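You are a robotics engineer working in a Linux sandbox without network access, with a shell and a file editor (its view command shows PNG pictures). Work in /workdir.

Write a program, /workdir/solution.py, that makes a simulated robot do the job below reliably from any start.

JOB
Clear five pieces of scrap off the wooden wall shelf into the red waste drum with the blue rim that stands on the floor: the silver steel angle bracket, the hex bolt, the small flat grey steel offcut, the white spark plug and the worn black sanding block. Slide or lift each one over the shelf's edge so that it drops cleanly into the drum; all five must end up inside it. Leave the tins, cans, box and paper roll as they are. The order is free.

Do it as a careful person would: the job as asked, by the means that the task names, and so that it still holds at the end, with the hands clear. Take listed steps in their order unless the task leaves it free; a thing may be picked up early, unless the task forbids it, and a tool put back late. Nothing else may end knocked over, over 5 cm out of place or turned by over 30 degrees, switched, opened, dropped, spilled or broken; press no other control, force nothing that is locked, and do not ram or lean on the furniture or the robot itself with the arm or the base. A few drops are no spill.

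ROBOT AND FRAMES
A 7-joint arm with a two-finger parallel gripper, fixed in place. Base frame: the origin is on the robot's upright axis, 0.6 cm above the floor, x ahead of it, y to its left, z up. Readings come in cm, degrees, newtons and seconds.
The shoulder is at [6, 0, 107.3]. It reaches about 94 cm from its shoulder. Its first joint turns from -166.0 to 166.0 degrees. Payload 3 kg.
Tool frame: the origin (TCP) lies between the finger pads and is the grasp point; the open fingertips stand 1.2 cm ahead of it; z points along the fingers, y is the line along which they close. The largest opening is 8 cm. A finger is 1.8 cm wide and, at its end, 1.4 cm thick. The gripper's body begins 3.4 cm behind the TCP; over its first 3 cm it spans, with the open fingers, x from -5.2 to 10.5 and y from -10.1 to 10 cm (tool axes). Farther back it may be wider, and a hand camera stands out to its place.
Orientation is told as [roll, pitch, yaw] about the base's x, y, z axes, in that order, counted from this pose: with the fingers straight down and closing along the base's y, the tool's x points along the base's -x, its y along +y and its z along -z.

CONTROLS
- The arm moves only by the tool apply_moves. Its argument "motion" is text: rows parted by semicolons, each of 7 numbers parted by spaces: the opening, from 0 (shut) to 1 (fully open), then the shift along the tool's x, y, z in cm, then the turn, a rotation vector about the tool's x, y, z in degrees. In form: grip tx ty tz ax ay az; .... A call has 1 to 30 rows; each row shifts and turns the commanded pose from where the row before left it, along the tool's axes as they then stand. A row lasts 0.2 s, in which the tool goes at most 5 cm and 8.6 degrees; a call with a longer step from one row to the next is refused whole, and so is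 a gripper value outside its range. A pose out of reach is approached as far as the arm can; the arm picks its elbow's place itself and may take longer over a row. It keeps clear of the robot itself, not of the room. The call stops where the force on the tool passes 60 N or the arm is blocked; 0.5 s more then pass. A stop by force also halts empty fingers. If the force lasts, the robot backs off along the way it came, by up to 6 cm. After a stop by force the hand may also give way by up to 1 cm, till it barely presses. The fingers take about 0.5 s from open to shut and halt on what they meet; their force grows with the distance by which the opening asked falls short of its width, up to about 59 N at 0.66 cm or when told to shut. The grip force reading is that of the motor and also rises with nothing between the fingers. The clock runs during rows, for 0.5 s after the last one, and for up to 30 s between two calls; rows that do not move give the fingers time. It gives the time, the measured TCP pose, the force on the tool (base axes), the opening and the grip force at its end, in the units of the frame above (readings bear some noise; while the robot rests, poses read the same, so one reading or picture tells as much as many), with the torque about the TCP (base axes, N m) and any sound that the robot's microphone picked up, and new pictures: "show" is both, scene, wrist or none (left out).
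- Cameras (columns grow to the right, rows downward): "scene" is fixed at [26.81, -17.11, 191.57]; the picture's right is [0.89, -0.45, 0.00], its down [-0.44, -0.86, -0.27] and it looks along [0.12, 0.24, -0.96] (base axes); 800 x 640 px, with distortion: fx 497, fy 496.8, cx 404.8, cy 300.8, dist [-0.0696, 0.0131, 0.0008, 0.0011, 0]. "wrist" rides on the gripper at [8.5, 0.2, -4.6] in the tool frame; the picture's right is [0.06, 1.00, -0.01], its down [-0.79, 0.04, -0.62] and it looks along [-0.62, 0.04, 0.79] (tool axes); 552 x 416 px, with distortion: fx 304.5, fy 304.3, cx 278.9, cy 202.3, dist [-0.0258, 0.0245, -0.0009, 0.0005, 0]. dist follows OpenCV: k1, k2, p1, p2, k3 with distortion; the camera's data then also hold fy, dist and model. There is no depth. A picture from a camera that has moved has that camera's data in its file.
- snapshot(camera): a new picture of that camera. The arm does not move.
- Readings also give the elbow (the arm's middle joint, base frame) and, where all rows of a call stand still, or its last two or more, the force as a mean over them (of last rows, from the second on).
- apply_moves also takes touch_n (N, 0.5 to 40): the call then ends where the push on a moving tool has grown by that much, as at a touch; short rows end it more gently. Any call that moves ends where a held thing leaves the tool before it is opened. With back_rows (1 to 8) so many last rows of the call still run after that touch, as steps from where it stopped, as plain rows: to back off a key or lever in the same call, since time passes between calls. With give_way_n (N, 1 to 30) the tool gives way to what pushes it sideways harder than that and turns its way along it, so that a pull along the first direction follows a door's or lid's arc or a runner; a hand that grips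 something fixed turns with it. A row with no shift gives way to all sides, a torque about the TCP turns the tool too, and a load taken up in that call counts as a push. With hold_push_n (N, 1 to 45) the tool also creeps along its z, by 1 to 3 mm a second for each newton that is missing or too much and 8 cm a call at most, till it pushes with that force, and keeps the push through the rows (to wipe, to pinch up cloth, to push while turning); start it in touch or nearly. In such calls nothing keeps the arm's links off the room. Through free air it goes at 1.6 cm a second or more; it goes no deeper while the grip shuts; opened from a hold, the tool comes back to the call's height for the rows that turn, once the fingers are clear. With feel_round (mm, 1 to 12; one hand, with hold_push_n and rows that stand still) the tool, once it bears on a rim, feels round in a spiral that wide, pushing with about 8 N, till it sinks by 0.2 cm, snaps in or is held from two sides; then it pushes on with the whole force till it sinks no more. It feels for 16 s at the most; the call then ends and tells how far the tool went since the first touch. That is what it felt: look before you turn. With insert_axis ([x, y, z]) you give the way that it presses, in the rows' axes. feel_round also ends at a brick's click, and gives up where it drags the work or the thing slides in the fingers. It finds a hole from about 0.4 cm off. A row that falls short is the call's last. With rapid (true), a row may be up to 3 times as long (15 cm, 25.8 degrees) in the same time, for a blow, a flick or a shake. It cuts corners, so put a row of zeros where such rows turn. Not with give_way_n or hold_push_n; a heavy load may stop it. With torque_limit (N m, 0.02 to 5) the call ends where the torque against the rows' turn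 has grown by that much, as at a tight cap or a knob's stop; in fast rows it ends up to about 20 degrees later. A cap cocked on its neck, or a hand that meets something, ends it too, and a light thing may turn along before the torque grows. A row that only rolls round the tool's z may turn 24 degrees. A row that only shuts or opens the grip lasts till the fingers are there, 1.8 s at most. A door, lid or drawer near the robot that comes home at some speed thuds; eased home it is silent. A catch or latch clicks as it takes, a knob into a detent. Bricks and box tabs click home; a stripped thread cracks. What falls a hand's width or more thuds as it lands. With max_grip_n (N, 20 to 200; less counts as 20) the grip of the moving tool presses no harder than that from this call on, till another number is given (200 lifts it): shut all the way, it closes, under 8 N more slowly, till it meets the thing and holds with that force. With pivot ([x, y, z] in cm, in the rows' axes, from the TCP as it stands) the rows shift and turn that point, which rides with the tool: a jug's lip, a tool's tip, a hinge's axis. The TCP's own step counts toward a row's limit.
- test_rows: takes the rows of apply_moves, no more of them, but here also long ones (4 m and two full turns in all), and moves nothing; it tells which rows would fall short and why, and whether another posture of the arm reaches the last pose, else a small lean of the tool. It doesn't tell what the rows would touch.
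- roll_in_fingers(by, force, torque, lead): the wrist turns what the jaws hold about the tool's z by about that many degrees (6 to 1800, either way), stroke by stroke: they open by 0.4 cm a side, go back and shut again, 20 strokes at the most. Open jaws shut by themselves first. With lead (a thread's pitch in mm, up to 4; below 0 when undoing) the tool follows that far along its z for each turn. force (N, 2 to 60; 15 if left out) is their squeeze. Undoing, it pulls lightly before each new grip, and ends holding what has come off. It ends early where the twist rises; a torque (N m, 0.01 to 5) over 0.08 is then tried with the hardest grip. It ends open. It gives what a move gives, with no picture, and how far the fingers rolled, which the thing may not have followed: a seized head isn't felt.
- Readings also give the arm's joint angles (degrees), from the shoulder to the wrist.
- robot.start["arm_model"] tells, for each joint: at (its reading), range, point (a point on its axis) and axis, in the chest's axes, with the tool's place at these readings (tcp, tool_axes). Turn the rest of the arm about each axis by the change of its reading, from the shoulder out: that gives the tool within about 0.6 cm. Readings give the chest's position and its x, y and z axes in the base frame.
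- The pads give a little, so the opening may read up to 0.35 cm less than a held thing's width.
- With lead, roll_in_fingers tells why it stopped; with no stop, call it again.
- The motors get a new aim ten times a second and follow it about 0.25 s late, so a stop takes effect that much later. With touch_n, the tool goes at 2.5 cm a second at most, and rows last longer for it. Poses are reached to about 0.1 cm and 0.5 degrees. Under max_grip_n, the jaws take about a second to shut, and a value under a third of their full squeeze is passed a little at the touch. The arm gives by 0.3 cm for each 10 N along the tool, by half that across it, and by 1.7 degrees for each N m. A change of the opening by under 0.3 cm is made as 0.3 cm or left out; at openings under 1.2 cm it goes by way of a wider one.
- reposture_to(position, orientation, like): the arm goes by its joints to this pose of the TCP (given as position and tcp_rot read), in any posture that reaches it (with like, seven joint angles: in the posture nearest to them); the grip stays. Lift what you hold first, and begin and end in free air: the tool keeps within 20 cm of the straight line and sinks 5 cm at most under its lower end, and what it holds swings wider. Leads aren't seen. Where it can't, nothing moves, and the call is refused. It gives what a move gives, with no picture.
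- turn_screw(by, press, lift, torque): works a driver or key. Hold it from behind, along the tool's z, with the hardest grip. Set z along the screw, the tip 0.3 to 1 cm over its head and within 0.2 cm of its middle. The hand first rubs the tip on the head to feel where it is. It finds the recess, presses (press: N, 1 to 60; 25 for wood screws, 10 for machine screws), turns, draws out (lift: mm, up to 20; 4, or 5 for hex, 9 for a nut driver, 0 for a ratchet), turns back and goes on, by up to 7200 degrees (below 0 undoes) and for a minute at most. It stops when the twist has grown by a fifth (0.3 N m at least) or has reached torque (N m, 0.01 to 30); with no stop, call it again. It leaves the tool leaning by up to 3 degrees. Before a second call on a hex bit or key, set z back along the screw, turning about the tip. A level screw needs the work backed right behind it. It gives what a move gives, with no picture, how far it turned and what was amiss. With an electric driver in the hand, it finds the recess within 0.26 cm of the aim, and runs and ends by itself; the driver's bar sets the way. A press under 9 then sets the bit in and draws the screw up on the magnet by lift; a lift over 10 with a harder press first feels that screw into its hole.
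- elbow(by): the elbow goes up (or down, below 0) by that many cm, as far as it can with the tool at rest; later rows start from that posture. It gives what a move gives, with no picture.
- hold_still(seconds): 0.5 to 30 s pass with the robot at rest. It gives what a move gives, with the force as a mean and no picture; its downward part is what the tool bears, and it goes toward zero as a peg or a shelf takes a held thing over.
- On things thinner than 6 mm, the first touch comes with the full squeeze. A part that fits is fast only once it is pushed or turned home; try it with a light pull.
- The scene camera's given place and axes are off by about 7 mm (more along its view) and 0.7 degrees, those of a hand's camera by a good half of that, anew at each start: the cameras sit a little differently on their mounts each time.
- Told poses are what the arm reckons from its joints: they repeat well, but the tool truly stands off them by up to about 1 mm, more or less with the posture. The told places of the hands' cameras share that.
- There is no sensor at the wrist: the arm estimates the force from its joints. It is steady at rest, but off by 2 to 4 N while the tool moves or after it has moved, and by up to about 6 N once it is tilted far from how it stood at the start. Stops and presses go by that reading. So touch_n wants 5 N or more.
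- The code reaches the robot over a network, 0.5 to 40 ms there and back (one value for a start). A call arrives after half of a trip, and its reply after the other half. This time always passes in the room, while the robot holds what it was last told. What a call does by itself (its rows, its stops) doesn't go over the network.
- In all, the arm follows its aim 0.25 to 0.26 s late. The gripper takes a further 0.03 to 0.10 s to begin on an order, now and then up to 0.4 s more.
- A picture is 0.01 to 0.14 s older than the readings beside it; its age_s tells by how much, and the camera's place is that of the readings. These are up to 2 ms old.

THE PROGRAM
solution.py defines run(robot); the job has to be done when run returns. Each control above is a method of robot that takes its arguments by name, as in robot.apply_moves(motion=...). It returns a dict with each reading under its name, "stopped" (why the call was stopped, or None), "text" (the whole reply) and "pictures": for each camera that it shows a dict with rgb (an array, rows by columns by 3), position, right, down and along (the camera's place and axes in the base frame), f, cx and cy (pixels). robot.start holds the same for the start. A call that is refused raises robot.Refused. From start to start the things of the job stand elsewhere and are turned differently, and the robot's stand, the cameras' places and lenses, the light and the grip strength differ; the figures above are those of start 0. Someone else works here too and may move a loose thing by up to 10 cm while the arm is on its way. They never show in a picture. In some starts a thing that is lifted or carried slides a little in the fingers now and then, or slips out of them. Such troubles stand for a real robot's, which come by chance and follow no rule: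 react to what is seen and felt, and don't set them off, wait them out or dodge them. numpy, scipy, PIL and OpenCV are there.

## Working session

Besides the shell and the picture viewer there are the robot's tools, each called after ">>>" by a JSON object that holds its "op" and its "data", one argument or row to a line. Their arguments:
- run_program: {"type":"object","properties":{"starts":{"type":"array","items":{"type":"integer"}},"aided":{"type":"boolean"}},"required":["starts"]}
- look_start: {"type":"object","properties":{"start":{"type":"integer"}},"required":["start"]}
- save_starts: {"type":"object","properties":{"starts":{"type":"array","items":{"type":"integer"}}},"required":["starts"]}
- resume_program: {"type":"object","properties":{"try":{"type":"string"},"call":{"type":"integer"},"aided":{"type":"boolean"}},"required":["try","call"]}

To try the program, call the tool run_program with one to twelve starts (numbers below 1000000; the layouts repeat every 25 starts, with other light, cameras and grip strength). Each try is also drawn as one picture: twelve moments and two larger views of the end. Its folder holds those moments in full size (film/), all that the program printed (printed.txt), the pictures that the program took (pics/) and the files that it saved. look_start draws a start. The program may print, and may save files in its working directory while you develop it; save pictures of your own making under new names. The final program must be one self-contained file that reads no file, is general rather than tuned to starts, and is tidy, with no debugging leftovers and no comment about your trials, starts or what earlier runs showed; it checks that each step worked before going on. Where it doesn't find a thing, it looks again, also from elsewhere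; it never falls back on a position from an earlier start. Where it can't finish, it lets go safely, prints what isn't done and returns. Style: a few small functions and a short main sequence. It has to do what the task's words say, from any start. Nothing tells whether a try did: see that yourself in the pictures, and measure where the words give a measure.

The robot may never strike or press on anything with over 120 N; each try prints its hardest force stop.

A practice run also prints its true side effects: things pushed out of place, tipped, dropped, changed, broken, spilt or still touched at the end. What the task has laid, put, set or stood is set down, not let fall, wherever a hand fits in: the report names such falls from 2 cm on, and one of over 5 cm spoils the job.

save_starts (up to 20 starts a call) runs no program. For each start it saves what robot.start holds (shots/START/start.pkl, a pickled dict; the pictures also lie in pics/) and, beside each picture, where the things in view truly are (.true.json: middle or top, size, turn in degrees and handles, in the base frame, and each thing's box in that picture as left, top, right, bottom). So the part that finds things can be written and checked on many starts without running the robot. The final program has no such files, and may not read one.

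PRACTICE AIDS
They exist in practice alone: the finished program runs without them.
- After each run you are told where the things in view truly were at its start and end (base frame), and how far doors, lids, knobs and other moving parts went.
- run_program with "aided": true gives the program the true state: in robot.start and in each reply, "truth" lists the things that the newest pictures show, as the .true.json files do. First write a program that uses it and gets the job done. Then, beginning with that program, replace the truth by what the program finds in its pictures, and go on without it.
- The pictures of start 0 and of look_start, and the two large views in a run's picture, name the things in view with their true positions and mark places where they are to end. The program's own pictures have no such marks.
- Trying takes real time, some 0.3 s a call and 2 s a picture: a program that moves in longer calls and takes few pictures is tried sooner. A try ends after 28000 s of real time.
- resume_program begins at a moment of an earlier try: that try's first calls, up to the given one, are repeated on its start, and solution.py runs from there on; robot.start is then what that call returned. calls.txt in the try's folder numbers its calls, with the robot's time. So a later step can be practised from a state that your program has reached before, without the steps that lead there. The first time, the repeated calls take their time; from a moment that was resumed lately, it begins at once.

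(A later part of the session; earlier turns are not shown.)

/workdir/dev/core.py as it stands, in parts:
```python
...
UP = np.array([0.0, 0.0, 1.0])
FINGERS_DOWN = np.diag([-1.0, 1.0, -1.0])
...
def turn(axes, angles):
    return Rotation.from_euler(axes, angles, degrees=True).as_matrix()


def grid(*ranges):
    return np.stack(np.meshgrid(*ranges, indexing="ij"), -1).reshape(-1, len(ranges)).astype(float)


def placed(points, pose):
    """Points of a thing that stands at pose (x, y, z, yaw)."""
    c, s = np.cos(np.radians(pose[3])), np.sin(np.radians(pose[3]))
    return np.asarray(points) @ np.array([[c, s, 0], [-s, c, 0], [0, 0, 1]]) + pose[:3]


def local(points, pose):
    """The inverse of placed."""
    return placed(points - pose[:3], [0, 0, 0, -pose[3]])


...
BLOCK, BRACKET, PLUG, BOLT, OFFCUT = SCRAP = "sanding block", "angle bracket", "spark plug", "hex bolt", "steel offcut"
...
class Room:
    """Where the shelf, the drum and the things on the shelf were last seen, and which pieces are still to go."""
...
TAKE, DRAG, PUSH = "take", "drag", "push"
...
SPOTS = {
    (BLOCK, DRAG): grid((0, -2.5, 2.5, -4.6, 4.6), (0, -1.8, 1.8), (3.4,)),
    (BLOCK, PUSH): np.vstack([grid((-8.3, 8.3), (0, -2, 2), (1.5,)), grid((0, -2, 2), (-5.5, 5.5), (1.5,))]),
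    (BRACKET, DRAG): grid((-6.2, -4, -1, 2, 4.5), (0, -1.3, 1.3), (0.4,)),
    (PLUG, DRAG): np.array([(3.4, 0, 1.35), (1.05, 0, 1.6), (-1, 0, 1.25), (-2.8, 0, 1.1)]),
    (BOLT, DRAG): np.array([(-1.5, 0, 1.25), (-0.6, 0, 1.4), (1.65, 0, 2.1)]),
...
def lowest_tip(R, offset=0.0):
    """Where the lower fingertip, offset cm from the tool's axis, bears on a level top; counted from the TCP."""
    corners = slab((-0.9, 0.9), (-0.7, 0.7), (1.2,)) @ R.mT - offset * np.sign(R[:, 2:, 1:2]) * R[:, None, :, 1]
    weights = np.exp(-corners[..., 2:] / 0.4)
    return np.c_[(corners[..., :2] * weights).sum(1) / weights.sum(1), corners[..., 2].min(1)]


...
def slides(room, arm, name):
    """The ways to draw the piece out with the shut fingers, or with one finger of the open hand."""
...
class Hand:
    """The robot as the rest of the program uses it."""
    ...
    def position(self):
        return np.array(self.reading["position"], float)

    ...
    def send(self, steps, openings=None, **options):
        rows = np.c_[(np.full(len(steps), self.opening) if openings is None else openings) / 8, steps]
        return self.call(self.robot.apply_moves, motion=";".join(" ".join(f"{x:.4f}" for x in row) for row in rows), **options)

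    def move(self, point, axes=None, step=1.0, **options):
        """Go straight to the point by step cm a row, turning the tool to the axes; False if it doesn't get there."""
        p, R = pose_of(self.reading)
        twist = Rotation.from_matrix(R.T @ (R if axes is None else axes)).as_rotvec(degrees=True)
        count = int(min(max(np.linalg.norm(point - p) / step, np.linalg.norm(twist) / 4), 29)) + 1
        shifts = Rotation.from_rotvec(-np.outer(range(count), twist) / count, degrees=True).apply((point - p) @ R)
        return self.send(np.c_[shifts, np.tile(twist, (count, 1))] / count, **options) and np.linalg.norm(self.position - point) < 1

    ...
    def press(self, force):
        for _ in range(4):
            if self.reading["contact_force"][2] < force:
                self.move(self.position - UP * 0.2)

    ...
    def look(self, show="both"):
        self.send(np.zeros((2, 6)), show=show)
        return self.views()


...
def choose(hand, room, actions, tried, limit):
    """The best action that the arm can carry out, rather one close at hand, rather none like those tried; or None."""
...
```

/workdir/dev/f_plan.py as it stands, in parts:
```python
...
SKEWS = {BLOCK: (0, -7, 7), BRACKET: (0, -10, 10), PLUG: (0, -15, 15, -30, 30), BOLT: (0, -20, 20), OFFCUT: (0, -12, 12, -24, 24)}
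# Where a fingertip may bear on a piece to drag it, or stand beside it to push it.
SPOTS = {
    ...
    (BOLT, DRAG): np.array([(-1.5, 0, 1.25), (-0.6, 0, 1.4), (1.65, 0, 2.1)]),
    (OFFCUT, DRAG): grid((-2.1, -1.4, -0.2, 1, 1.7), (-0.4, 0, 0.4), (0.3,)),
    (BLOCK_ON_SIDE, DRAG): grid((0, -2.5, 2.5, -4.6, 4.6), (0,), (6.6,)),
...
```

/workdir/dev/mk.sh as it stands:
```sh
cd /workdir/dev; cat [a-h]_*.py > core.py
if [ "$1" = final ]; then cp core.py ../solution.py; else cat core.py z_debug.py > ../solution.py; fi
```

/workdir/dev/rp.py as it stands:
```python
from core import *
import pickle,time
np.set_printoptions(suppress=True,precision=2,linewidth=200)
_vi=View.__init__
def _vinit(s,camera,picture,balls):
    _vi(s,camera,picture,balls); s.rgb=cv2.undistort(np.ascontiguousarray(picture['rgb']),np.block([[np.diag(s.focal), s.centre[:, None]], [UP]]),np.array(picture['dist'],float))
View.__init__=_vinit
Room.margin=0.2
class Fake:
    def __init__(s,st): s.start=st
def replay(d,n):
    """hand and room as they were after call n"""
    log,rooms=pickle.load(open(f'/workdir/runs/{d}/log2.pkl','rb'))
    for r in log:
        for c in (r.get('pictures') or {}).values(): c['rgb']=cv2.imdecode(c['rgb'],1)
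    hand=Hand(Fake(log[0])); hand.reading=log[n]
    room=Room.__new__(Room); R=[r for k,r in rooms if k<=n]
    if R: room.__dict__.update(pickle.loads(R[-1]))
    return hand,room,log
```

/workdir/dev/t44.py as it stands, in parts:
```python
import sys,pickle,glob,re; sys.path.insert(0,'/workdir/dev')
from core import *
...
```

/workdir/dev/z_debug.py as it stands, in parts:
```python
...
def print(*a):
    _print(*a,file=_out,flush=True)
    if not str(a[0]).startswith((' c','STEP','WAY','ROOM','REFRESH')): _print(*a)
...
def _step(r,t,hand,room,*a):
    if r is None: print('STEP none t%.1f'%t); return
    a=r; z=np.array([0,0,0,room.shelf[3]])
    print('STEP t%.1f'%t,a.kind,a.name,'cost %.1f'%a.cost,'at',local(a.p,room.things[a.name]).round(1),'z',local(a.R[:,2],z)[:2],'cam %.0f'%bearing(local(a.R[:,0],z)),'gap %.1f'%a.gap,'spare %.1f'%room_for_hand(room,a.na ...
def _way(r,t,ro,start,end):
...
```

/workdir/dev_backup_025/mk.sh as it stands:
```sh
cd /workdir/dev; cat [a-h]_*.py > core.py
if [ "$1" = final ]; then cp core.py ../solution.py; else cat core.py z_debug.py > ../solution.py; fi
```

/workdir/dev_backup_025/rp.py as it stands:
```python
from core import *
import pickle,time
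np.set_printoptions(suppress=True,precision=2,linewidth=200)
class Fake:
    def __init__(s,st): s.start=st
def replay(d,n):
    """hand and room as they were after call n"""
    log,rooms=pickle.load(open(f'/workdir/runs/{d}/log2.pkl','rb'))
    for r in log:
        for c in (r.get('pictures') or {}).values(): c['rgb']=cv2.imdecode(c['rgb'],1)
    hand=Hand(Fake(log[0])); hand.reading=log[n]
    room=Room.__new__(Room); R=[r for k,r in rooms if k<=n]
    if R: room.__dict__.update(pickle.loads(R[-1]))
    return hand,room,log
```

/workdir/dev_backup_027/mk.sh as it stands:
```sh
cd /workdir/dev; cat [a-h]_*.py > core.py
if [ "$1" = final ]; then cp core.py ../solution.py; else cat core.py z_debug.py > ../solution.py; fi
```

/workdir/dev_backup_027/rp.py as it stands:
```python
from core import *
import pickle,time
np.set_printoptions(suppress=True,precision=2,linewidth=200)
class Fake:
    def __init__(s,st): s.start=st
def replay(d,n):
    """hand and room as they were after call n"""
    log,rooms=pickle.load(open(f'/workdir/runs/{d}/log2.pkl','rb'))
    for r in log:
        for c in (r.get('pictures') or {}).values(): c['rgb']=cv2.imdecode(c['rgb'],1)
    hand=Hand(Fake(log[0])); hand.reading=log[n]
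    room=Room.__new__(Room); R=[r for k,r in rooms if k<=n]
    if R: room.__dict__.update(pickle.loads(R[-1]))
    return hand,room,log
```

View /workdir/pics/sheet.png

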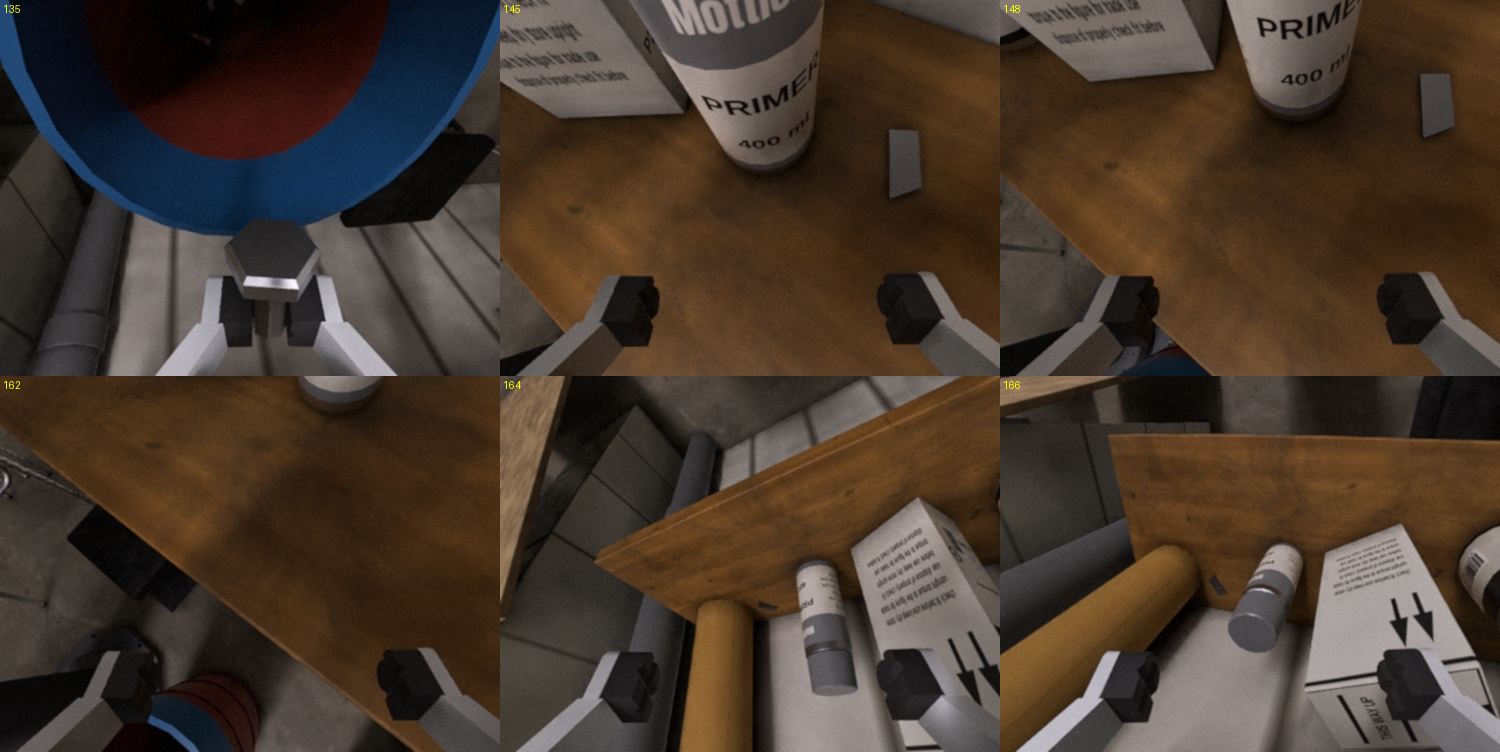

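```bash
cd /workdir; cat > dev/t45.py <<'E'
import sys; sys.path.insert(0,'/workdir/dev')
from rp import *
import core
hand,room,log=replay('060_start138',104)
name=OFFCUT; pose=room.things[name]
poly=np.float32([(-2.5,-1),(2.5,-1),(1.7,1),(-2.5,1)])
def depth(a):
    C=np.array([a.p+a.R@[x,s*(a.gap/2+y),1.2] for x in(-.9,.9) for y in (0,1.4) for s in(-1,1)])
    L=local(C,pose); o=np.argsort(L[:,2]); return cv2.pointPolygonTest(poly,tuple(map(float,L[o[0],:2])),True),L[o[0]],L[o[1]]
for xs in ((1.7,),(1.3,),(1.0,),(0.5,),(-0.2,)):
    SPOTS[OFFCUT,DRAG]=grid(xs,(-0.4,0,0.4),(0.3,))
    for room.margin in (0.2,-0.2,-0.6,-1.0):
        A=slides(room,hand.arm,name); a=choose(hand,room,A,[],30)
        z=np.array([0,0,0,room.shelf[3]])
        print(xs,room.margin,len(A),None if a is None else ('cost %.1f'%a.cost,a.gap,'z',local(a.R[:,2],z),'y',local(a.R[:,1],z),depth(a)))
E
python dev/t45.py
```

```text
(1.7,) 0.2 784 ('cost 10.2', 8, 'z', array([-0.37,  0.59, -0.72]), 'y', array([-0.56,  0.47,  0.68]), (0.37667622587154925, array([ 1.91, -0.53,  0.3 ]), array([1.52, 1.2 , 0.59])))
(1.7,) -0.2 2969 ('cost 9.6', 8, 'z', array([-0.54,  0.63, -0.56]), 'y', array([ 0.81,  0.58, -0.13]), (0.3577781507363657, array([1.66, 0.14, 0.3 ]), array([ 1.83, -1.24,  0.48])))
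(1.7,) -0.6 2694 ('cost 6.4', 8, 'z', array([ 0.26,  0.15, -0.95]), 'y', array([-0.53,  0.85, -0.01]), (0.6084173917770386, array([ 1.04, -0.39,  0.3 ]), array([ 2.44, -0.31,  0.32])))
(1.7,) -1.0 4589 ('cost 5.7', 8, 'z', array([ 0.26,  0.14, -0.96]), 'y', array([-0.5 ,  0.87, -0.01]), (0.6268728971481323, array([ 1.02, -0.37,  0.3 ]), array([ 2.42, -0.35,  0.31])))
(1.3,) 0.2 61 ('cost 16.8', 8, 'z', array([-0.55,  0.61, -0.57]), 'y', array([ 0.8 ,  0.59, -0.13]), (0.7376238195257527, array([1.25, 0.13, 0.3 ]), array([ 1.44, -1.24,  0.48])))
(1.3,) -0.2 1690 ('cost 10.0', 8, 'z', array([-0.35,  0.57, -0.75]), 'y', array([-0.62,  0.46,  0.64]), (0.5463468843202737, array([ 1.54, -0.06,  0.3 ]), array([1.06, 1.64, 0.64])))
(1.3,) -0.6 3127 ('cost 8.3', 8, 'z', array([-0.27,  0.29, -0.92]), 'y', array([-0.75, -0.67,  0.01]), (0.279535710811615, array([1.37, 0.72, 0.3 ]), array([ 1.69, -0.64,  0.32])))
(1.3,) -1.0 2850 ('cost 5.8', 8, 'z', array([ 0.26,  0.16, -0.95]), 'y', array([-0.55,  0.83, -0.01]), (0.5939029455184937, array([ 0.64, -0.41,  0.3 ]), array([ 2.04, -0.29,  0.31])))
(1.0,) 0.2 0 None
(1.0,) -0.2 1306 ('cost 11.8', 8, 'z', array([-0.56,  0.59, -0.58]), 'y', array([ 0.77,  0.62, -0.11]), (0.8419170379638672, array([0.93, 0.16, 0.3 ]), array([ 1.17, -1.21,  0.45])))
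(1.0,) -0.6 2320 ('cost 9.3', 8, 'z', array([-0.55,  0.61, -0.57]), 'y', array([ 0.79,  0.61, -0.11]), (0.8491076231002808, array([0.94, 0.15, 0.3 ]), array([ 1.16, -1.22,  0.46])))
(1.0,) -1.0 2881 ('cost 5.8', 8, 'z', array([ 0.26,  0.16, -0.95]), 'y', array([-0.54,  0.84, -0.01]), (0.6049896478652954, array([ 0.34, -0.4 ,  0.3 ]), array([ 1.74, -0.3 ,  0.31])))
(0.5,) 0.2 0 None
(0.5,) -0.2 6 ('cost 15.2', 8, 'z', array([ 0.31,  0.22, -0.93]), 'y', array([-0.61,  0.79, -0.01]), (0.9584663510322571, array([-0.14,  0.04,  0.3 ]), array([1.24, 0.26, 0.31])))
(0.5,) -0.6 1517 ('cost 8.8', 8, 'z', array([ 0.29,  0.2 , -0.94]), 'y', array([-0.59,  0.81, -0.01]), (0.6227105855941772, array([-0.14, -0.38,  0.3 ]), array([ 1.24, -0.2 ,  0.31])))
(0.5,) -1.0 2456 ('cost 7.0', 0, 'z', array([ 0.16,  0.44, -0.88]), 'y', array([-0.56, -0.7 , -0.45]), (0.844777759231769, array([1.16, 0.09, 0.3 ]), array([-0.44, -0.71,  0.53])))
(-0.2,) 0.2 0 None
(-0.2,) -0.2 0 None
(-0.2,) -0.6 18 ('cost 16.3', 8, 'z', array([-0.59,  0.56, -0.58]), 'y', array([ 0.74,  0.66, -0.12]), (0.8546382784843445, array([-0.3 ,  0.15,  0.3 ]), array([ 0.01, -1.21,  0.46])))
(-0.2,) -1.0 825 ('cost 11.0', 8, 'z', array([ 0.32,  0.21, -0.92]), 'y', array([-0.68,  0.73, -0.07]), (0.5951104760169983, array([-0.72, -0.4 ,  0.3 ]), array([ 0.63, -0.05,  0.4 ])))
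```

```bash
cd /workdir && sed -i 's/(OFFCUT, DRAG): grid((-2.1, -1.4, -0.2, 1, 1.7), (-0.4, 0, 0.4), (0.3,)),/(OFFCUT, DRAG): grid((-1.6, -0.9, -0.2, 0.4, 1), (-0.3, 0, 0.3), (0.3,)),/; s/^# Where a fingertip may bear on a piece to drag it, or stand beside it to push it\./# Where a fingertip may bear on a piece to drag it (pressed at its very edge, it would shoot off), or stand to push it./' dev/f_plan.py && grep -n "OFFCUT, DRAG\|shoot" dev/f_plan.py && sh dev/mk.sh
cat > dev/t46.py <<'E'
import glob,re,collections
C=collections.defaultdict(list)
for f in sorted(glob.glob('/workdir/runs/*/debug.txt')):
    d=f.split('/')[-2]
    if int(d[:3])<26: continue
    L=open(f).read().split('\n'); step=None
    for i,line in enumerate(L):
        if line.startswith('STEP'): step=line
        if re.match(r" c(\d+) .*'touch_n': 20",line):
            k=re.match(r'STEP \S+ (.*?) cost',step)[1]
            j=i
            while j<len(L) and not L[j].startswith('STEP'): j+=1
            bad=any(l.startswith('! failed') for l in L[i:j]); gone=any('REFRESH' in l and k[5:]+' gone' in l for l in L[i:j])
            C[k].append((d,bad,gone))
for k,v in C.items(): print(k,len(v),'failed',[d for d,b,g in v if b],'gone',[d for d,b,g in v if g])
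E
python dev/t46.py
```

```text
23:# Where a fingertip may bear on a piece to drag it (pressed at its very edge, it would shoot off), or stand to push it.
30:    (OFFCUT, DRAG): grid((-1.6, -0.9, -0.2, 0.4, 1), (-0.3, 0, 0.3), (0.3,)),
drag spark plug 36 failed [] gone []
drag steel offcut 29 failed ['028_start63', '028_start88', '050_start13', '060_start138', '060_start138', '060_start138'] gone []
drag sanding block 7 failed ['050_start115', '050_start115'] gone []
drag angle bracket 18 failed [] gone []
drag hex bolt 2 failed [] gone []
drag sanding block, on its side 1 failed ['059_start136'] gone []
```

>>> {"op": "run_program", "data": {
  "starts": [138,13,63,88],
  "aided": true
}}

```text
start 138: the program ran to its end; ended at 382 s after 158 calls; force stops 0; side effects: none; picture: runs/064_start138/film.png
truly, at the start (base frame, cm): steel bracket middle [90.9, 0.7, 95.2], turned 84.0 degrees; waste drum middle [40.9, -18.8, 31.1], turned -68.0 degrees; hex bolt middle [71.1, 15.8, 93.6], turned -38.0 degrees; steel offcut middle [89.5, 19.4, 92.9], turned -110.0 degrees; spark plug middle [55.2, 30.3, 93.5], turned -48.0 degrees; sanding block middle [34.2, 60.7, 94.4], turned -147.0 degrees; abrasive discs box middle [71.1, 33.4, 106.2], turned -107.0 degrees; seam sealer tin middle [57.3, 44.5, 99.7], turned -63.0 degrees; primer can middle [81.4, 24.3, 102.7], turned 8.0 degrees
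truly, at the end (base frame, cm): steel bracket middle [42.3, -26.1, 4.6], turned 36.0 degrees; waste drum middle [40.9, -18.8, 31.1], turned -68.0 degrees; hex bolt middle [36.9, -24.2, 2.5], turned 159.0 degrees; steel offcut middle [41.7, -31.7, 1.7], turned -94.0 degrees; spark plug middle [28.4, -20.1, 2.4], turned 133.0 degrees; sanding block middle [42.7, -15.1, 3.3], turned 32.0 degrees
! c55 stopped: the held thing left the tool; the commanded pose is now the measured one
! failed c56 discard take spark plug
! seek ended c64 {'angle bracket': (122.9, 10.9), 'hex bolt': (98.4, 6.2), 'steel offcut': (108.0, 22.3), 'spark plug': (92.3, 7.1)} missing []

start 13: the program ran to its end; ended at 510 s after 226 calls; force stops 0; side effects: none; picture: runs/064_start13/film.png
truly, at the start (base frame, cm): steel bracket middle [90.9, 0.7, 95.2], turned 84.0 degrees; waste drum middle [40.9, -18.8, 31.1], turned -68.0 degrees; hex bolt middle [71.1, 15.8, 93.6], turned -38.0 degrees; steel offcut middle [89.5, 19.4, 92.9], turned -110.0 degrees; spark plug middle [55.3, 30.1, 93.5], turned -48.0 degrees; sanding block middle [34.2, 60.7, 94.4], turned -147.0 degrees; seam sealer tin middle [57.3, 44.5, 99.7], turned -63.0 degrees; abrasive discs box middle [71.1, 33.4, 106.2], turned -107.0 degrees; zinc spray can middle [51.9, 60.6, 102.7], turned -71.0 degrees; combination spanner middle [61.0, 63.4, 128.7], turned 42.0 degrees; cavity wax can middle [74.9, 46.0, 102.7], turned -13.0 degrees; combination spanner middle [57.3, 67.5, 129.2], turned -137.0 degrees
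truly, at the end (base frame, cm): steel bracket middle [49.3, -9.7, 4.9], turned -50.0 degrees; waste drum middle [40.9, -18.8, 31.1], turned -68.0 degrees; hex bolt middle [30.2, -19.7, 2.5], turned 129.0 degrees; steel offcut middle [89.5, 29.2, 92.9], turned -110.0 degrees; spark plug middle [46.3, -10.2, 2.3], turned -162.0 degrees; sanding block middle [40.4, -16.4, 3.3], turned 71.0 degrees
! failed c130 slide drag steel offcut
! seek ended c154 {} missing ['steel offcut']
! seek ended c222 {} missing ['steel offcut']
Not done: not known to be in the drum: steel offcut

start 63: the program ran to its end; ended at 389 s after 162 calls; force stops 0; side effects: none; picture: runs/064_start63/film.png
truly, at the start (base frame, cm): steel bracket middle [90.9, 0.7, 95.2], turned 84.0 degrees; waste drum middle [40.9, -18.8, 31.1], turned -68.0 degrees; hex bolt middle [71.1, 15.8, 93.6], turned -38.0 degrees; steel offcut middle [89.5, 19.4, 92.9], turned -110.0 degrees; spark plug middle [55.2, 30.2, 93.5], turned -49.0 degrees; sanding block middle [34.2, 60.7, 94.4], turned -147.0 degrees
truly, at the end (base frame, cm): steel bracket middle [47.7, -9.5, 4.1], turned -40.0 degrees; waste drum middle [40.9, -18.8, 31.1], turned -68.0 degrees; hex bolt middle [26.5, -16.0, 2.5], turned 170.0 degrees; steel offcut middle [44.6, -24.4, 1.7], turned -43.0 degrees; spark plug middle [31.2, -28.0, 2.4], turned 47.0 degrees; sanding block middle [41.5, -16.5, 3.3], turned 18.0 degrees
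! failed c124 slide drag steel offcut

start 88: the program ran to its end; ended at 484 s after 230 calls; force stops 0; side effects: none; picture: runs/064_start88/film.png
truly, at the start (base frame, cm): steel bracket middle [90.9, 0.7, 95.2], turned 84.0 degrees; waste drum middle [40.9, -18.8, 31.1], turned -68.0 degrees; hex bolt middle [71.1, 15.8, 93.6], turned -38.0 degrees; steel offcut middle [89.5, 19.4, 92.9], turned -110.0 degrees; spark plug middle [55.2, 30.2, 93.5], turned -50.0 degrees; sanding block middle [34.2, 60.7, 94.4], turned -147.0 degrees; abrasive discs box middle [71.1, 33.4, 106.2], turned -107.0 degrees; seam sealer tin middle [57.3, 44.5, 99.7], turned -63.0 degrees; primer can middle [81.4, 24.3, 102.7], turned 8.0 degrees; cavity wax can middle [74.9, 46.0, 102.7], turned -13.0 degrees
truly, at the end (base frame, cm): steel bracket middle [44.7, -10.7, 7.4], turned -80.0 degrees; waste drum middle [40.9, -18.8, 31.1], turned -68.0 degrees; hex bolt middle [27.5, -17.1, 2.5], turned 42.0 degrees; steel offcut middle [41.1, -19.0, 5.1], turned 74.0 degrees; spark plug middle [41.1, -4.0, 2.4], turned -98.0 degrees; sanding block middle [43.2, -16.0, 3.2], turned 36.0 degrees
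! c73 stopped in row 4: the held thing left the tool; the commanded pose is now the measured one
! failed c76 discard take angle bracket
! seek ended c81 {'hex bolt': (98.5, 6.2), 'steel offcut': (108.0, 22.2), 'angle bracket': (122.2, 10.0)} missing []
! c93 stopped: the held thing left the tool; the commanded pose is now the measured one
! failed c94 discard take hex bolt
! seek ended c99 {'steel offcut': (108.0, 22.2), 'angle bracket': (122.2, 10.0), 'hex bolt': (97.0, 9.2)} missing []
! failed c173 slide drag steel offcut
! failed c194 slide drag steel offcut
```

```bash
cd /workdir && python dev/t44.py | grep 064_; for s in 13 63 88 138; do echo == $s; grep -n "STEP.*offcut\|REFRESH.*offcut\|touch_n': 20\|failed" runs/064_start$s/debug.txt | cut -c1-170; done; awk '/ c11[7] /,/ c146 /' runs/064_start13/debug.txt | cut -c1-170
```

```text
064_start13 125 gap 8 corner [ 0.91  0.34 -0.  ] 2nd [ 1.19 -1.03  0.09] pull [12.87 -7.1 ] came None
064_start138 131 gap 8 corner [0.89 0.33 0.09] 2nd [ 1.1  -1.05  0.23] pull [13.14 -7.23] came [12.58 -6.9 ]
064_start63 119 gap 8 corner [0.88 0.71 0.2 ] 2nd [ 1.12 -0.66  0.24] pull [14.41 -2.35] came [ 0.1  -0.01]
064_start63 135 gap 8 corner [0.9  0.39 0.17] 2nd [ 1.2  -0.98  0.23] pull [12.96 -7.37] came [12.42 -7.09]
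064_start88 168 gap 8 corner [0.98 0.67 0.1 ] 2nd [ 1.26 -0.69  0.27] pull [ 8.48 -4.75] came [-0.14 -0.03]
064_start88 189 gap 8 corner [0.86 0.68 0.09] 2nd [ 1.15 -0.68  0.24] pull [ 3.18 -0.83] came [-0.22  0.07]
064_start88 203 gap 8 corner [0.85 0.4  0.09] 2nd [ 1.17 -0.95  0.27] pull [13.24 -6.78] came [12.74 -6.57]
== 13
152:STEP t1.9 drag steel offcut cost 12.2 at [ 2.3 -4.5  2.2] z [-0.54  0.53] cam 125 gap 8.0 spare 0.2 SHIFT [  5.13 -14.1 ]
158:REFRESH t0.1 ['steel offcut d=[ 0.39 -0.04 -0.09] agree 0.85 err [0.12 0.1 ]', 'hex bolt gone']
159:STEP t2.0 drag steel offcut cost 13.3 at [ 2.3 -4.8  2.2] z [-0.54  0.57] cam 124 gap 8.0 spare 0.2 SHIFT [ -0. -15.]
167: c125 t323.1 rows30 {'touch_n': 20} [105.02   3.48   1.78] F [3.7, 5.9, 4.5] gap 7.99 0.0  
173:REFRESH t0.1 ['steel offcut gone']
174:! failed c130 slide drag steel offcut
== 63
130:STEP t2.2 drag steel offcut cost 13.4 at [ 2.2 -4.8  2.5] z [-0.56  0.58] cam 117 gap 8.0 spare 0.2 SHIFT [ -0. -15.]
136:REFRESH t0.2 ['angle bracket gone', 'steel offcut d=[ 0.25  0.12 -0.03] agree 0.90 err [-0.11  0.05]']
137:STEP t2.5 drag steel offcut cost 14.4 at [-2.  -1.5  4.8] z [-0.38  0.55] cam -136 gap 8.0 spare 0.2 SHIFT [  9.64 -11.49]
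144:REFRESH t0.1 ['steel offcut d=[ 0.11 -0.   -1.87] agree 0.79 err [-0.    0.05]']
145:STEP t3.9 drag steel offcut cost 10.0 at [ 2.4 -4.8  2.1] z [-0.53  0.59] cam 123 gap 8.0 spare 0.4 SHIFT [ -0. -15.]
152:REFRESH t0.1 ['steel offcut d=[-0.12  0.02  1.91] agree 0.88 err [-0.12  0.07]']
153:STEP t3.8 drag steel offcut cost 9.9 at [ 2.2 -4.5  2. ] z [-0.51  0.58] cam 125 gap 8.0 spare 0.4 SHIFT [  5.13 -14.1 ]
161: c119 t301.1 rows30 {'touch_n': 20} [109.98   4.71   1.59] F [-0.1, 5.3, 5.8] gap 8.0 0.1  
167:REFRESH t0.1 ['steel offcut d=[-0.04 -0.09 -0.76] agree 0.91 err [-0.16 -0.02]']
168:! failed c124 slide drag steel offcut
169:STEP t2.0 drag steel offcut cost 14.8 at [ 2.3 -4.5  2. ] z [-0.51  0.59] cam 126 gap 8.0 spare 0.1 SHIFT [  5.13 -14.1 ]
174:REFRESH t0.1 ['steel offcut d=[0.05 0.08 0.51] agree 0.88 err [-0.11  0.06]']
175:STEP t2.0 drag steel offcut cost 17.1 at [ 2.4 -4.8  2.1] z [-0.55  0.58] cam 126 gap 8.0 spare 0.0 SHIFT [ -0. -15.]
183: c135 t332.6 rows30 {'touch_n': 20} [104.74   3.23   1.81] F [0.8, 1.4, 7.9] gap 8.0 0.0  
189:REFRESH t0.1 ['steel offcut d=[-10.9   -9.25  -0.47] agree 0.95 err [-0.11  0.  ]']
190:STEP t0.0 take steel offcut cost 0.1 at [-0.3  0.   1.2] z [0. 0.] cam -62 gap 3.8 spare 4.7 
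196:REFRESH t0.1 ['steel offcut d=[0.04 0.09 0.4 ] agree 0.89 err [-0.07  0.09]']
197:STEP t0.0 take steel offcut cost 0.1 at [-0.3 -0.   1.2] z [0. 0.] cam -62 gap 3.8 spare 4.6 
== 88
103:! failed c76 discard take angle bracket
132:! failed c94 discard take hex bolt
183: c131 t283.8 rows7 {'touch_n': 20} [123.44   6.63   1.85] F [1.4, 3.3, 10.7] gap 0.0 37.1  
213:STEP t1.9 drag steel offcut cost 11.1 at [ 2.4 -4.7  2.6] z [-0.59  0.57] cam 116 gap 8.0 spare 0.4 SHIFT [ -0. -10.]
219:REFRESH t0.1 ['angle bracket gone', 'steel offcut d=[ 0.03  0.03 -0.34] agree 0.92 err [-0.12 -0.03]']
220:STEP t1.9 drag steel offcut cost 12.5 at [ 2.4 -4.4  2.5] z [-0.58  0.57] cam 119 gap 8.0 spare 0.2 SHIFT [ -0. -10.]
225:REFRESH t0.1 ['steel offcut d=[-0.    0.05  0.81] agree 0.88 err [-0.12  0.02]']
226:STEP t2.0 drag steel offcut cost 12.9 at [ 2.4 -4.4  2.5] z [-0.59  0.58] cam 118 gap 8.0 spare 0.2 SHIFT [ -0. -10.]
234: c168 t362.3 rows21 {'touch_n': 20} [105.2    8.36   2.07] F [2.5, 7.0, 4.1] gap 8.01 0.1  
240:REFRESH t0.1 ['steel offcut d=[ 0.02  0.14 -1.29] agree 0.91 err [-0.1   0.07]']
241:! failed c173 slide drag steel offcut
242:STEP t2.0 drag steel offcut cost 12.6 at [-1.7 -1.1  5.1] z [-0.37  0.61] cam -139 gap 8.0 spare 0.2 SHIFT [  9.64 -11.49]
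248:REFRESH t0.1 ['steel offcut d=[0.08 0.06 0.44] agree 0.83 err [-0.02  0.13]']
249:STEP t1.8 drag steel offcut cost 14.7 at [ 2.4 -4.4  2.4] z [-0.58  0.57] cam 119 gap 8.0 spare 0.1 SHIFT [  5.13 -14.1 ]
255:REFRESH t0.1 ['steel offcut d=[-0.1  -0.07  0.39] agree 0.90 err [-0.13  0.06]']
256:STEP t1.9 drag steel offcut cost 12.0 at [ 2.4 -4.4  2.4] z [-0.58  0.57] cam 120 gap 8.0 spare 0.2 SHIFT [  5.13 -14.1 ]
264: c189 t399.4 rows30 {'touch_n': 20} [105.9   15.07   1.96] F [-3.3, 2.3, -0.2] gap 8.01 0.0 stopped in row 10: TOUCH 
270:REFRESH t0.1 ['steel offcut d=[ 0.14  0.18 -1.03] agree 0.91 err [-0.09  0.04]']
271:! failed c194 slide drag steel offcut
272:STEP t1.9 drag steel offcut cost 14.9 at [ 2.5 -4.7  2.5] z [-0.59  0.56] cam 119 gap 8.0 spare 0.1 SHIFT [ -0. -15.]
281: c203 t426.7 rows30 {'touch_n': 20} [104.85   3.49   2.13] F [-0.3, 5.8, 8.0] gap 8.01 0.1  
287:REFRESH t0.1 ['steel offcut d=[-10.77  -9.47  -0.36] agree 0.93 err [-0.05 -0.03]']
288:STEP t0.0 take steel offcut cost 0.1 at [-0.3 -0.   1.2] z [0. 0.] cam -63 gap 3.8 spare 4.6 
294:REFRESH t0.1 ['steel offcut d=[0.1  0.09 0.15] agree 0.91 err [0.05 0.06]']
295:STEP t0.0 take steel offcut cost 0.1 at [-0.3  0.   1.2] z [0. 0.] cam -63 gap 3.8 spare 4.5 
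== 138
77:! failed c56 discard take spark plug
163:STEP t3.9 drag steel offcut cost 12.0 at [ 2.3 -4.5  2.4] z [-0.54  0.59] cam 119 gap 8.0 spare 0.2 SHIFT [  5.13 -14.1 ]
169:REFRESH t0.1 ['spark plug gone', 'steel offcut d=[ 0.15 -0.13  1.75] agree 0.90 err [ 0.04 -0.09]']
170:STEP t4.2 drag steel offcut cost 11.1 at [ 2.2 -4.8  2.4] z [-0.55  0.6 ] cam 118 gap 8.0 spare 0.3 SHIFT [  0. -15.]
178: c131 t322.9 rows30 {'touch_n': 20} [105.04   3.13   2.07] F [2.0, 1.8, 3.7] gap 8.0 0.0  
184:REFRESH t0.1 ['steel offcut d=[-10.68  -9.58  -1.24] agree 0.93 err [ 0.06 -0.17]']
185:STEP t0.0 take steel offcut cost 0.1 at [-0.3  0.   1.2] z [0. 0.] cam -62 gap 3.8 spare 5.1 
191:REFRESH t0.1 ['steel offcut d=[-0.15  0.28  0.3 ] agree 0.93 err [-0.1   0.11]']
192:STEP t0.0 take steel offcut cost 0.1 at [-0.3  0.   1.2] z [0. 0.] cam -62 gap 3.8 spare 4.8 
 c117 t302.0 rows2 {'show': 'both'} [106.25   7.71   7.77] F [-0.6, -0.5, -1.6] gap 7.99 0.1  
REFRESH t0.1 ['steel offcut d=[ 0.39 -0.04 -0.09] agree 0.85 err [0.12 0.1 ]', 'hex bolt gone']
STEP t2.0 drag steel offcut cost 13.3 at [ 2.3 -4.8  2.2] z [-0.54  0.57] cam 124 gap 8.0 spare 0.2 SHIFT [ -0. -15.]
 c118 t304.9 rows1 {'touch_n': 10} [106.4    7.64   7.65] F [0.1, 1.9, 0.1] gap 7.99 0.0  
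 c119 t309.7 rows21 {'touch_n': 10} [106.23  16.77   3.17] F [-0.4, 1.0, 1.4] gap 7.99 0.2  
 c120 t311.1 rows4 {'touch_n': 10} [105.13  18.15   2.69] F [0.2, 1.1, -0.3] gap 7.99 0.1  
 c121 t314.4 rows12 {'touch_n': 6} [105.19  18.16   1.84] F [0.9, 1.2, 1.1] gap 7.99 0.1 stopped in row 12: TOUCH 
 c122 t315.2 rows1  [105.19  18.16   1.81] F [-0.5, 1.1, 4.2] gap 7.99 0.1  
 c123 t315.9 rows1  [105.19  18.16   1.81] F [-2.7, 1.0, 6.6] gap 7.95 0.0  
 c124 t316.6 rows1  [105.18  18.18   1.79] F [-4.4, 0.9, 9.6] gap 7.95 0.2  
 c125 t323.1 rows30 {'touch_n': 20} [105.02   3.48   1.78] F [3.7, 5.9, 4.5] gap 7.99 0.0  
 c126 t323.9 rows1  [105.08   3.24   2.23] F [-0.3, 0.9, -0.8] gap 7.99 0.0  
 c127 t325.0 rows3  [105.08   3.25   2.24] F [-0.3, 0.8, -0.9] gap 7.99 0.0  
 c128 t326.1 rows3  [106.31   1.76   3.23] F [-0.1, 1.9, -0.5] gap 7.99 0.1  
 c129 t327.7 rows5  [107.77   0.15   7.72] F [-0.3, 0.7, -1.4] gap 7.99 0.0  
 c130 t328.6 rows2 {'show': 'both'} [107.76   0.17   7.69] F [-0.4, 0.9, -1.1] gap 7.99 0.0  
REFRESH t0.1 ['steel offcut gone']
! failed c130 slide drag steel offcut
WAY t0.1 [(108, 0, 8), (95, -10, 26)] spare 5.8 
 c131 t331.4 rows1 reposture_to [95.18 -9.73 26.32] F [0.3, 1.4, -0.5] gap 7.99 0.0  
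 c132 t332.3 rows2 {'show': 'wrist'} [95.19 -9.73 26.33] F [0.4, 1.4, -0.4] gap 7.99 0.0  
WAY t0.2 [(95, -10, 26), (94, 6, 37)] spare 4.8 
 c133 t335.4 rows1 reposture_to [94.14  6.52 36.88] F [-0.9, -0.3, -0.2] gap 7.99 0.0  
 c134 t336.3 rows2 {'show': 'wrist'} [94.15  6.5  36.87] F [-1.0, -0.3, 0.0] gap 7.99 0.1  
REFRESH t0.0 []
WAY t0.1 [(94, 7, 37), (110, -4, 31)] spare 4.9 
 c135 t338.7 rows1 reposture_to [109.74  -3.56  30.99] F [-1.0, -0.8, 0.4] gap 7.99 0.0  
 c136 t340.4 rows2 {'show': 'wrist'} [109.82  -3.6   30.94] F [-0.8, -0.5, 0.7] gap 7.99 0.1  
WAY t0.1 [(110, -4, 31), (83, 6, 39), (78, 9, 36)] spare 2.2 
 c137 t342.1 rows1 reposture_to [83.08  5.78 39.16] F [-2.3, -0.8, 0.1] gap 7.99 0.0  
 c138 t343.8 rows1 reposture_to [78.19  8.58 36.36] F [-0.5, -0.5, 0.1] gap 7.99 0.2  
 c139 t344.7 rows2 {'show': 'wrist'} [78.19  8.58 36.37] F [-0.5, -0.6, 0.2] gap 7.99 0.1  
REFRESH t0.1 []
WAY t0.2 [(78, 9, 36), (79, 7, 38), (60, -10, 28)] spare 2.2 
 c140 t346.0 rows1 reposture_to [79.56  6.5  38.28] F [-0.5, 0.6, 0.7] gap 7.99 0.0  
 c141 t349.1 rows1 reposture_to [60.5  -9.92 28.29] F [0.4, 0.3, 1.2] gap 7.99 0.2  
 c142 t350.1 rows2 {'show': 'wrist'} [60.5  -9.92 28.28] F [-0.6, 1.0, 1.1] gap 7.99 0.0  
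WAY t0.1 [(60, -10, 28), (79, -5, 36)] spare 6.0 
 c143 t353.6 rows1 reposture_to [79.24 -4.78 36.44] F [-1.8, 0.4, 0.6] gap 7.99 0.0  
 c144 t355.2 rows2 {'show': 'wrist'} [79.24 -4.78 36.46] F [-1.9, 0.3, 0.5] gap 7.99 0.0  
REFRESH t0.1 []
WAY t0.1 [(79, -5, 36), (59, 6, 38), (59, 9, 36)] spare 2.1 
 c145 t357.9 rows1 reposture_to [59.42  5.98 38.42] F [0.5, -1.2, 0.9] gap 7.99 0.1  
 c146 t358.7 rows1 reposture_to [58.82  8.57 36.34] F [-1.6, -0.2, 0.9] gap 7.99 0.1  
```

```bash
cd /workdir && cat > dev/exp_tail.py <<'E'

Arm = lambda start: None
Hand.views = lambda self: []
def run(robot):
    np.set_printoptions(suppress=True, precision=2)
    hand = Hand(robot)
    def tell(tag):
        r = hand.reading
        t = [t for t in r.get("truth") or [] if "offcut" in t["name"]]
        print(tag, hand.position, "F", r["contact_force"], (t[0]["centre"], t[0]["yaw"], t[0]["tilt"]) if t else None)
    hand.look("wrist"); tell(hand.reading["tcp_rot"])
    for k in range(7):
        hand.move(hand.position - UP * (0.4 if k == 0 else 0.12), step=0.1, show="wrist"); tell(k)
E
cat dev/core.py dev/exp_tail.py > solution.py
```

```text
(no output)
```

>>> {"op": "resume_program", "data": {
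  "try": "064_start13",
  "call": 120,
  "aided": true
}}

```text
start 13: the program ran to its end; ended at 319 s after 8 calls; force stops 0; side effects: none; picture: runs/065_start13/film.png
truly, at the start (base frame, cm): steel bracket middle [90.9, 0.7, 95.2], turned 84.0 degrees; waste drum middle [40.9, -18.8, 31.1], turned -68.0 degrees; hex bolt middle [71.1, 15.8, 93.6], turned -38.0 degrees; steel offcut middle [89.5, 19.4, 92.9], turned -110.0 degrees; spark plug middle [55.3, 30.1, 93.5], turned -48.0 degrees; sanding block middle [34.2, 60.7, 94.4], turned -147.0 degrees; seam sealer tin middle [57.3, 44.5, 99.7], turned -63.0 degrees; abrasive discs box middle [71.1, 33.4, 106.2], turned -107.0 degrees; zinc spray can middle [51.9, 60.6, 102.7], turned -71.0 degrees; combination spanner middle [61.0, 63.4, 128.7], turned 42.0 degrees; cavity wax can middle [74.9, 46.0, 102.7], turned -13.0 degrees; combination spanner middle [57.3, 67.5, 129.2], turned -137.0 degrees
truly, at the end (base frame, cm): waste drum middle [40.9, -18.8, 31.1], turned -68.0 degrees; steel offcut middle [89.5, 29.2, 92.9], turned -110.0 degrees; sanding block middle [40.4, -16.4, 3.3], turned 71.0 degrees; primer can middle [81.4, 24.3, 102.7], turned 8.0 degrees; abrasive discs box middle [71.1, 33.4, 106.2], turned -107.0 degrees; cavity wax can middle [74.9, 46.0, 102.7], turned -13.0 degrees; seam sealer tin middle [57.3, 44.5, 99.7], turned -63.0 degrees; masking paper roll middle [101.3, 11.6, 128.7], turned -54.0 degrees
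[-7.5, 51.1, -104.6] [84.34 18.91 95.4 ] F [0.0, 1.2, -0.2] ([89.5, 29.2, 92.9], -110.0, 0)
0 [84.33 18.92 95.04] F [-0.1, 0.5, 0.1] ([89.5, 29.2, 92.9], -110.0, 0)
1 [84.33 18.92 94.94] F [-0.1, 0.5, 1.2] ([89.5, 29.2, 92.9], -110.0, 0)
2 [84.34 18.92 94.81] F [-0.4, 0.7, 0.4] ([89.5, 29.2, 92.9], -110.0, 0)
3 [84.33 18.92 94.71] F [-0.1, 1.0, -1.0] ([89.5, 29.2, 92.9], -110.0, 0)
4 [84.33 18.9  94.6 ] F [-0.2, 1.6, 1.9] ([89.5, 29.2, 92.9], -110.0, 0)
5 [84.33 18.9  94.58] F [-0.8, 1.8, 3.9] ([89.5, 29.2, 92.9], -110.0, 0)
6 [84.33 18.89 94.56] F [-1.9, 2.1, 5.5] ([89.5, 29.2, 92.9], -110.0, 0)
```

```bash
cd /workdir && python - <<'E'
import sys; sys.path.insert(0,'/workdir/dev')
from rp import *
import base64
hand,room,log=replay('064_start138',136)
print(log[136]['call'][1].get('show'), local(room.things[OFFCUT][:3],room.shelf))
open('/workdir/dev/exp_room.txt','w').write("\nimport pickle,base64\nROOM=pickle.loads(base64.b64decode(%r))\n"%base64.b64encode(pickle.dumps(room.__dict__)))
E
cat > dev/exp_tail.py <<'E'

def run(robot):
    np.set_printoptions(suppress=True, precision=2)
    hand = Hand(robot); room = Room.__new__(Room); room.__dict__.update(ROOM)
    out = open("exp.txt", "w"); rng = np.random.default_rng(1)
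    home = placed([112, 8, 0], room.shelf)
    def where():
        hand.send(np.zeros((1, 6)), show="wrist")
        t = [t for t in hand.reading.get("truth") or [] if "offcut" in t["name"]]
        return np.array([*t[0]["centre"][:2], room.shelf[2], t[0]["yaw"]]) if t else None
    pose = where()
    for k in range(90):
        if pose is None or not 3 < local(pose[:3], room.shelf)[1] < 16: print("lost", k); break
        lean, tilt, y, force = rng.choice([35, 45, 53, 53]), rng.choice([-14, -8, -3]), rng.choice([-0.3, 0, 0.3]), rng.choice([0, 9])
        R = turn("xyz", [tilt, lean, -110]) @ FINGERS_DOWN
        p = placed([0.4, y, 0.3], pose) - lowest_tip(R[None], 4.7)[0]
        back = local(pose[:3], room.shelf)[1] < 7
        shift = (home + placed([0, 3, 0], [0, 0, 0, room.shelf[3]]) - pose[:3]) if back else placed([1.5, -0.5, 0], [0, 0, 0, -110])
        hand.move(p + UP * 2, R, 1, touch_n=15); hand.move(p + UP * 0.5, R, 0.5, touch_n=10)
        hand.move(p - UP * 0.6, R, 0.1, touch_n=6)
        hand.press(force or 3.5)
        f0, z0, a = hand.reading["contact_force"], hand.position[2] - p[2], hand.position
        hand.move(hand.position + shift, step=0.5, touch_n=20)
        f1, z1, went = hand.reading["contact_force"], hand.position[2] - p[2], hand.position - a
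        hand.move(hand.position + UP * 2)
        new = where()
        print("back" if back else "pull", "lean", lean, "tilt", tilt, "y", y, "force", force, "share %.2f" % (np.nan if new is None else (new - pose)[:2] @ went[:2] / (went[:2] @ went[:2])), "z %.2f %.2f" % (z0, z1), f0, f1, "yaw", pose[3], file=out, flush=True)
        pose = new
E
cat dev/core.py dev/exp_room.txt dev/exp_tail.py > solution.py
```

```text
both [108.21   7.96   0.  ]
```

>>> {"op": "resume_program", "data": {
  "try": "064_start138",
  "call": 136,
  "aided": true
}}

```text
start 138: the program ran to its end; ended at 1250 s after 686 calls; force stops 0; side effects: the hand isn't clear of steel offcut; picture: runs/066_start138/film.png
truly, at the start (base frame, cm): steel bracket middle [90.9, 0.7, 95.2], turned 84.0 degrees; waste drum middle [40.9, -18.8, 31.1], turned -68.0 degrees; hex bolt middle [71.1, 15.8, 93.6], turned -38.0 degrees; steel offcut middle [89.5, 19.4, 92.9], turned -110.0 degrees; spark plug middle [55.2, 30.3, 93.5], turned -48.0 degrees; sanding block middle [34.2, 60.7, 94.4], turned -147.0 degrees; abrasive discs box middle [71.1, 33.4, 106.2], turned -107.0 degrees; seam sealer tin middle [57.3, 44.5, 99.7], turned -63.0 degrees; primer can middle [81.4, 24.3, 102.7], turned 8.0 degrees
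truly, at the end (base frame, cm): steel bracket middle [42.3, -26.1, 4.6], turned 36.0 degrees; waste drum middle [40.9, -18.8, 31.1], turned -68.0 degrees; hex bolt middle [36.9, -24.2, 2.5], turned 159.0 degrees; steel offcut middle [83.7, 8.9, 92.9], turned -113.0 degrees; primer can middle [81.4, 24.3, 102.7], turned 8.0 degrees; abrasive discs box middle [71.1, 33.4, 106.2], turned -107.0 degrees; cavity wax can middle [74.9, 46.0, 102.7], turned -13.0 degrees; masking paper roll middle [101.3, 11.6, 128.7], turned -54.0 degrees; seam sealer tin middle [57.3, 44.5, 99.7], turned -63.0 degrees
```

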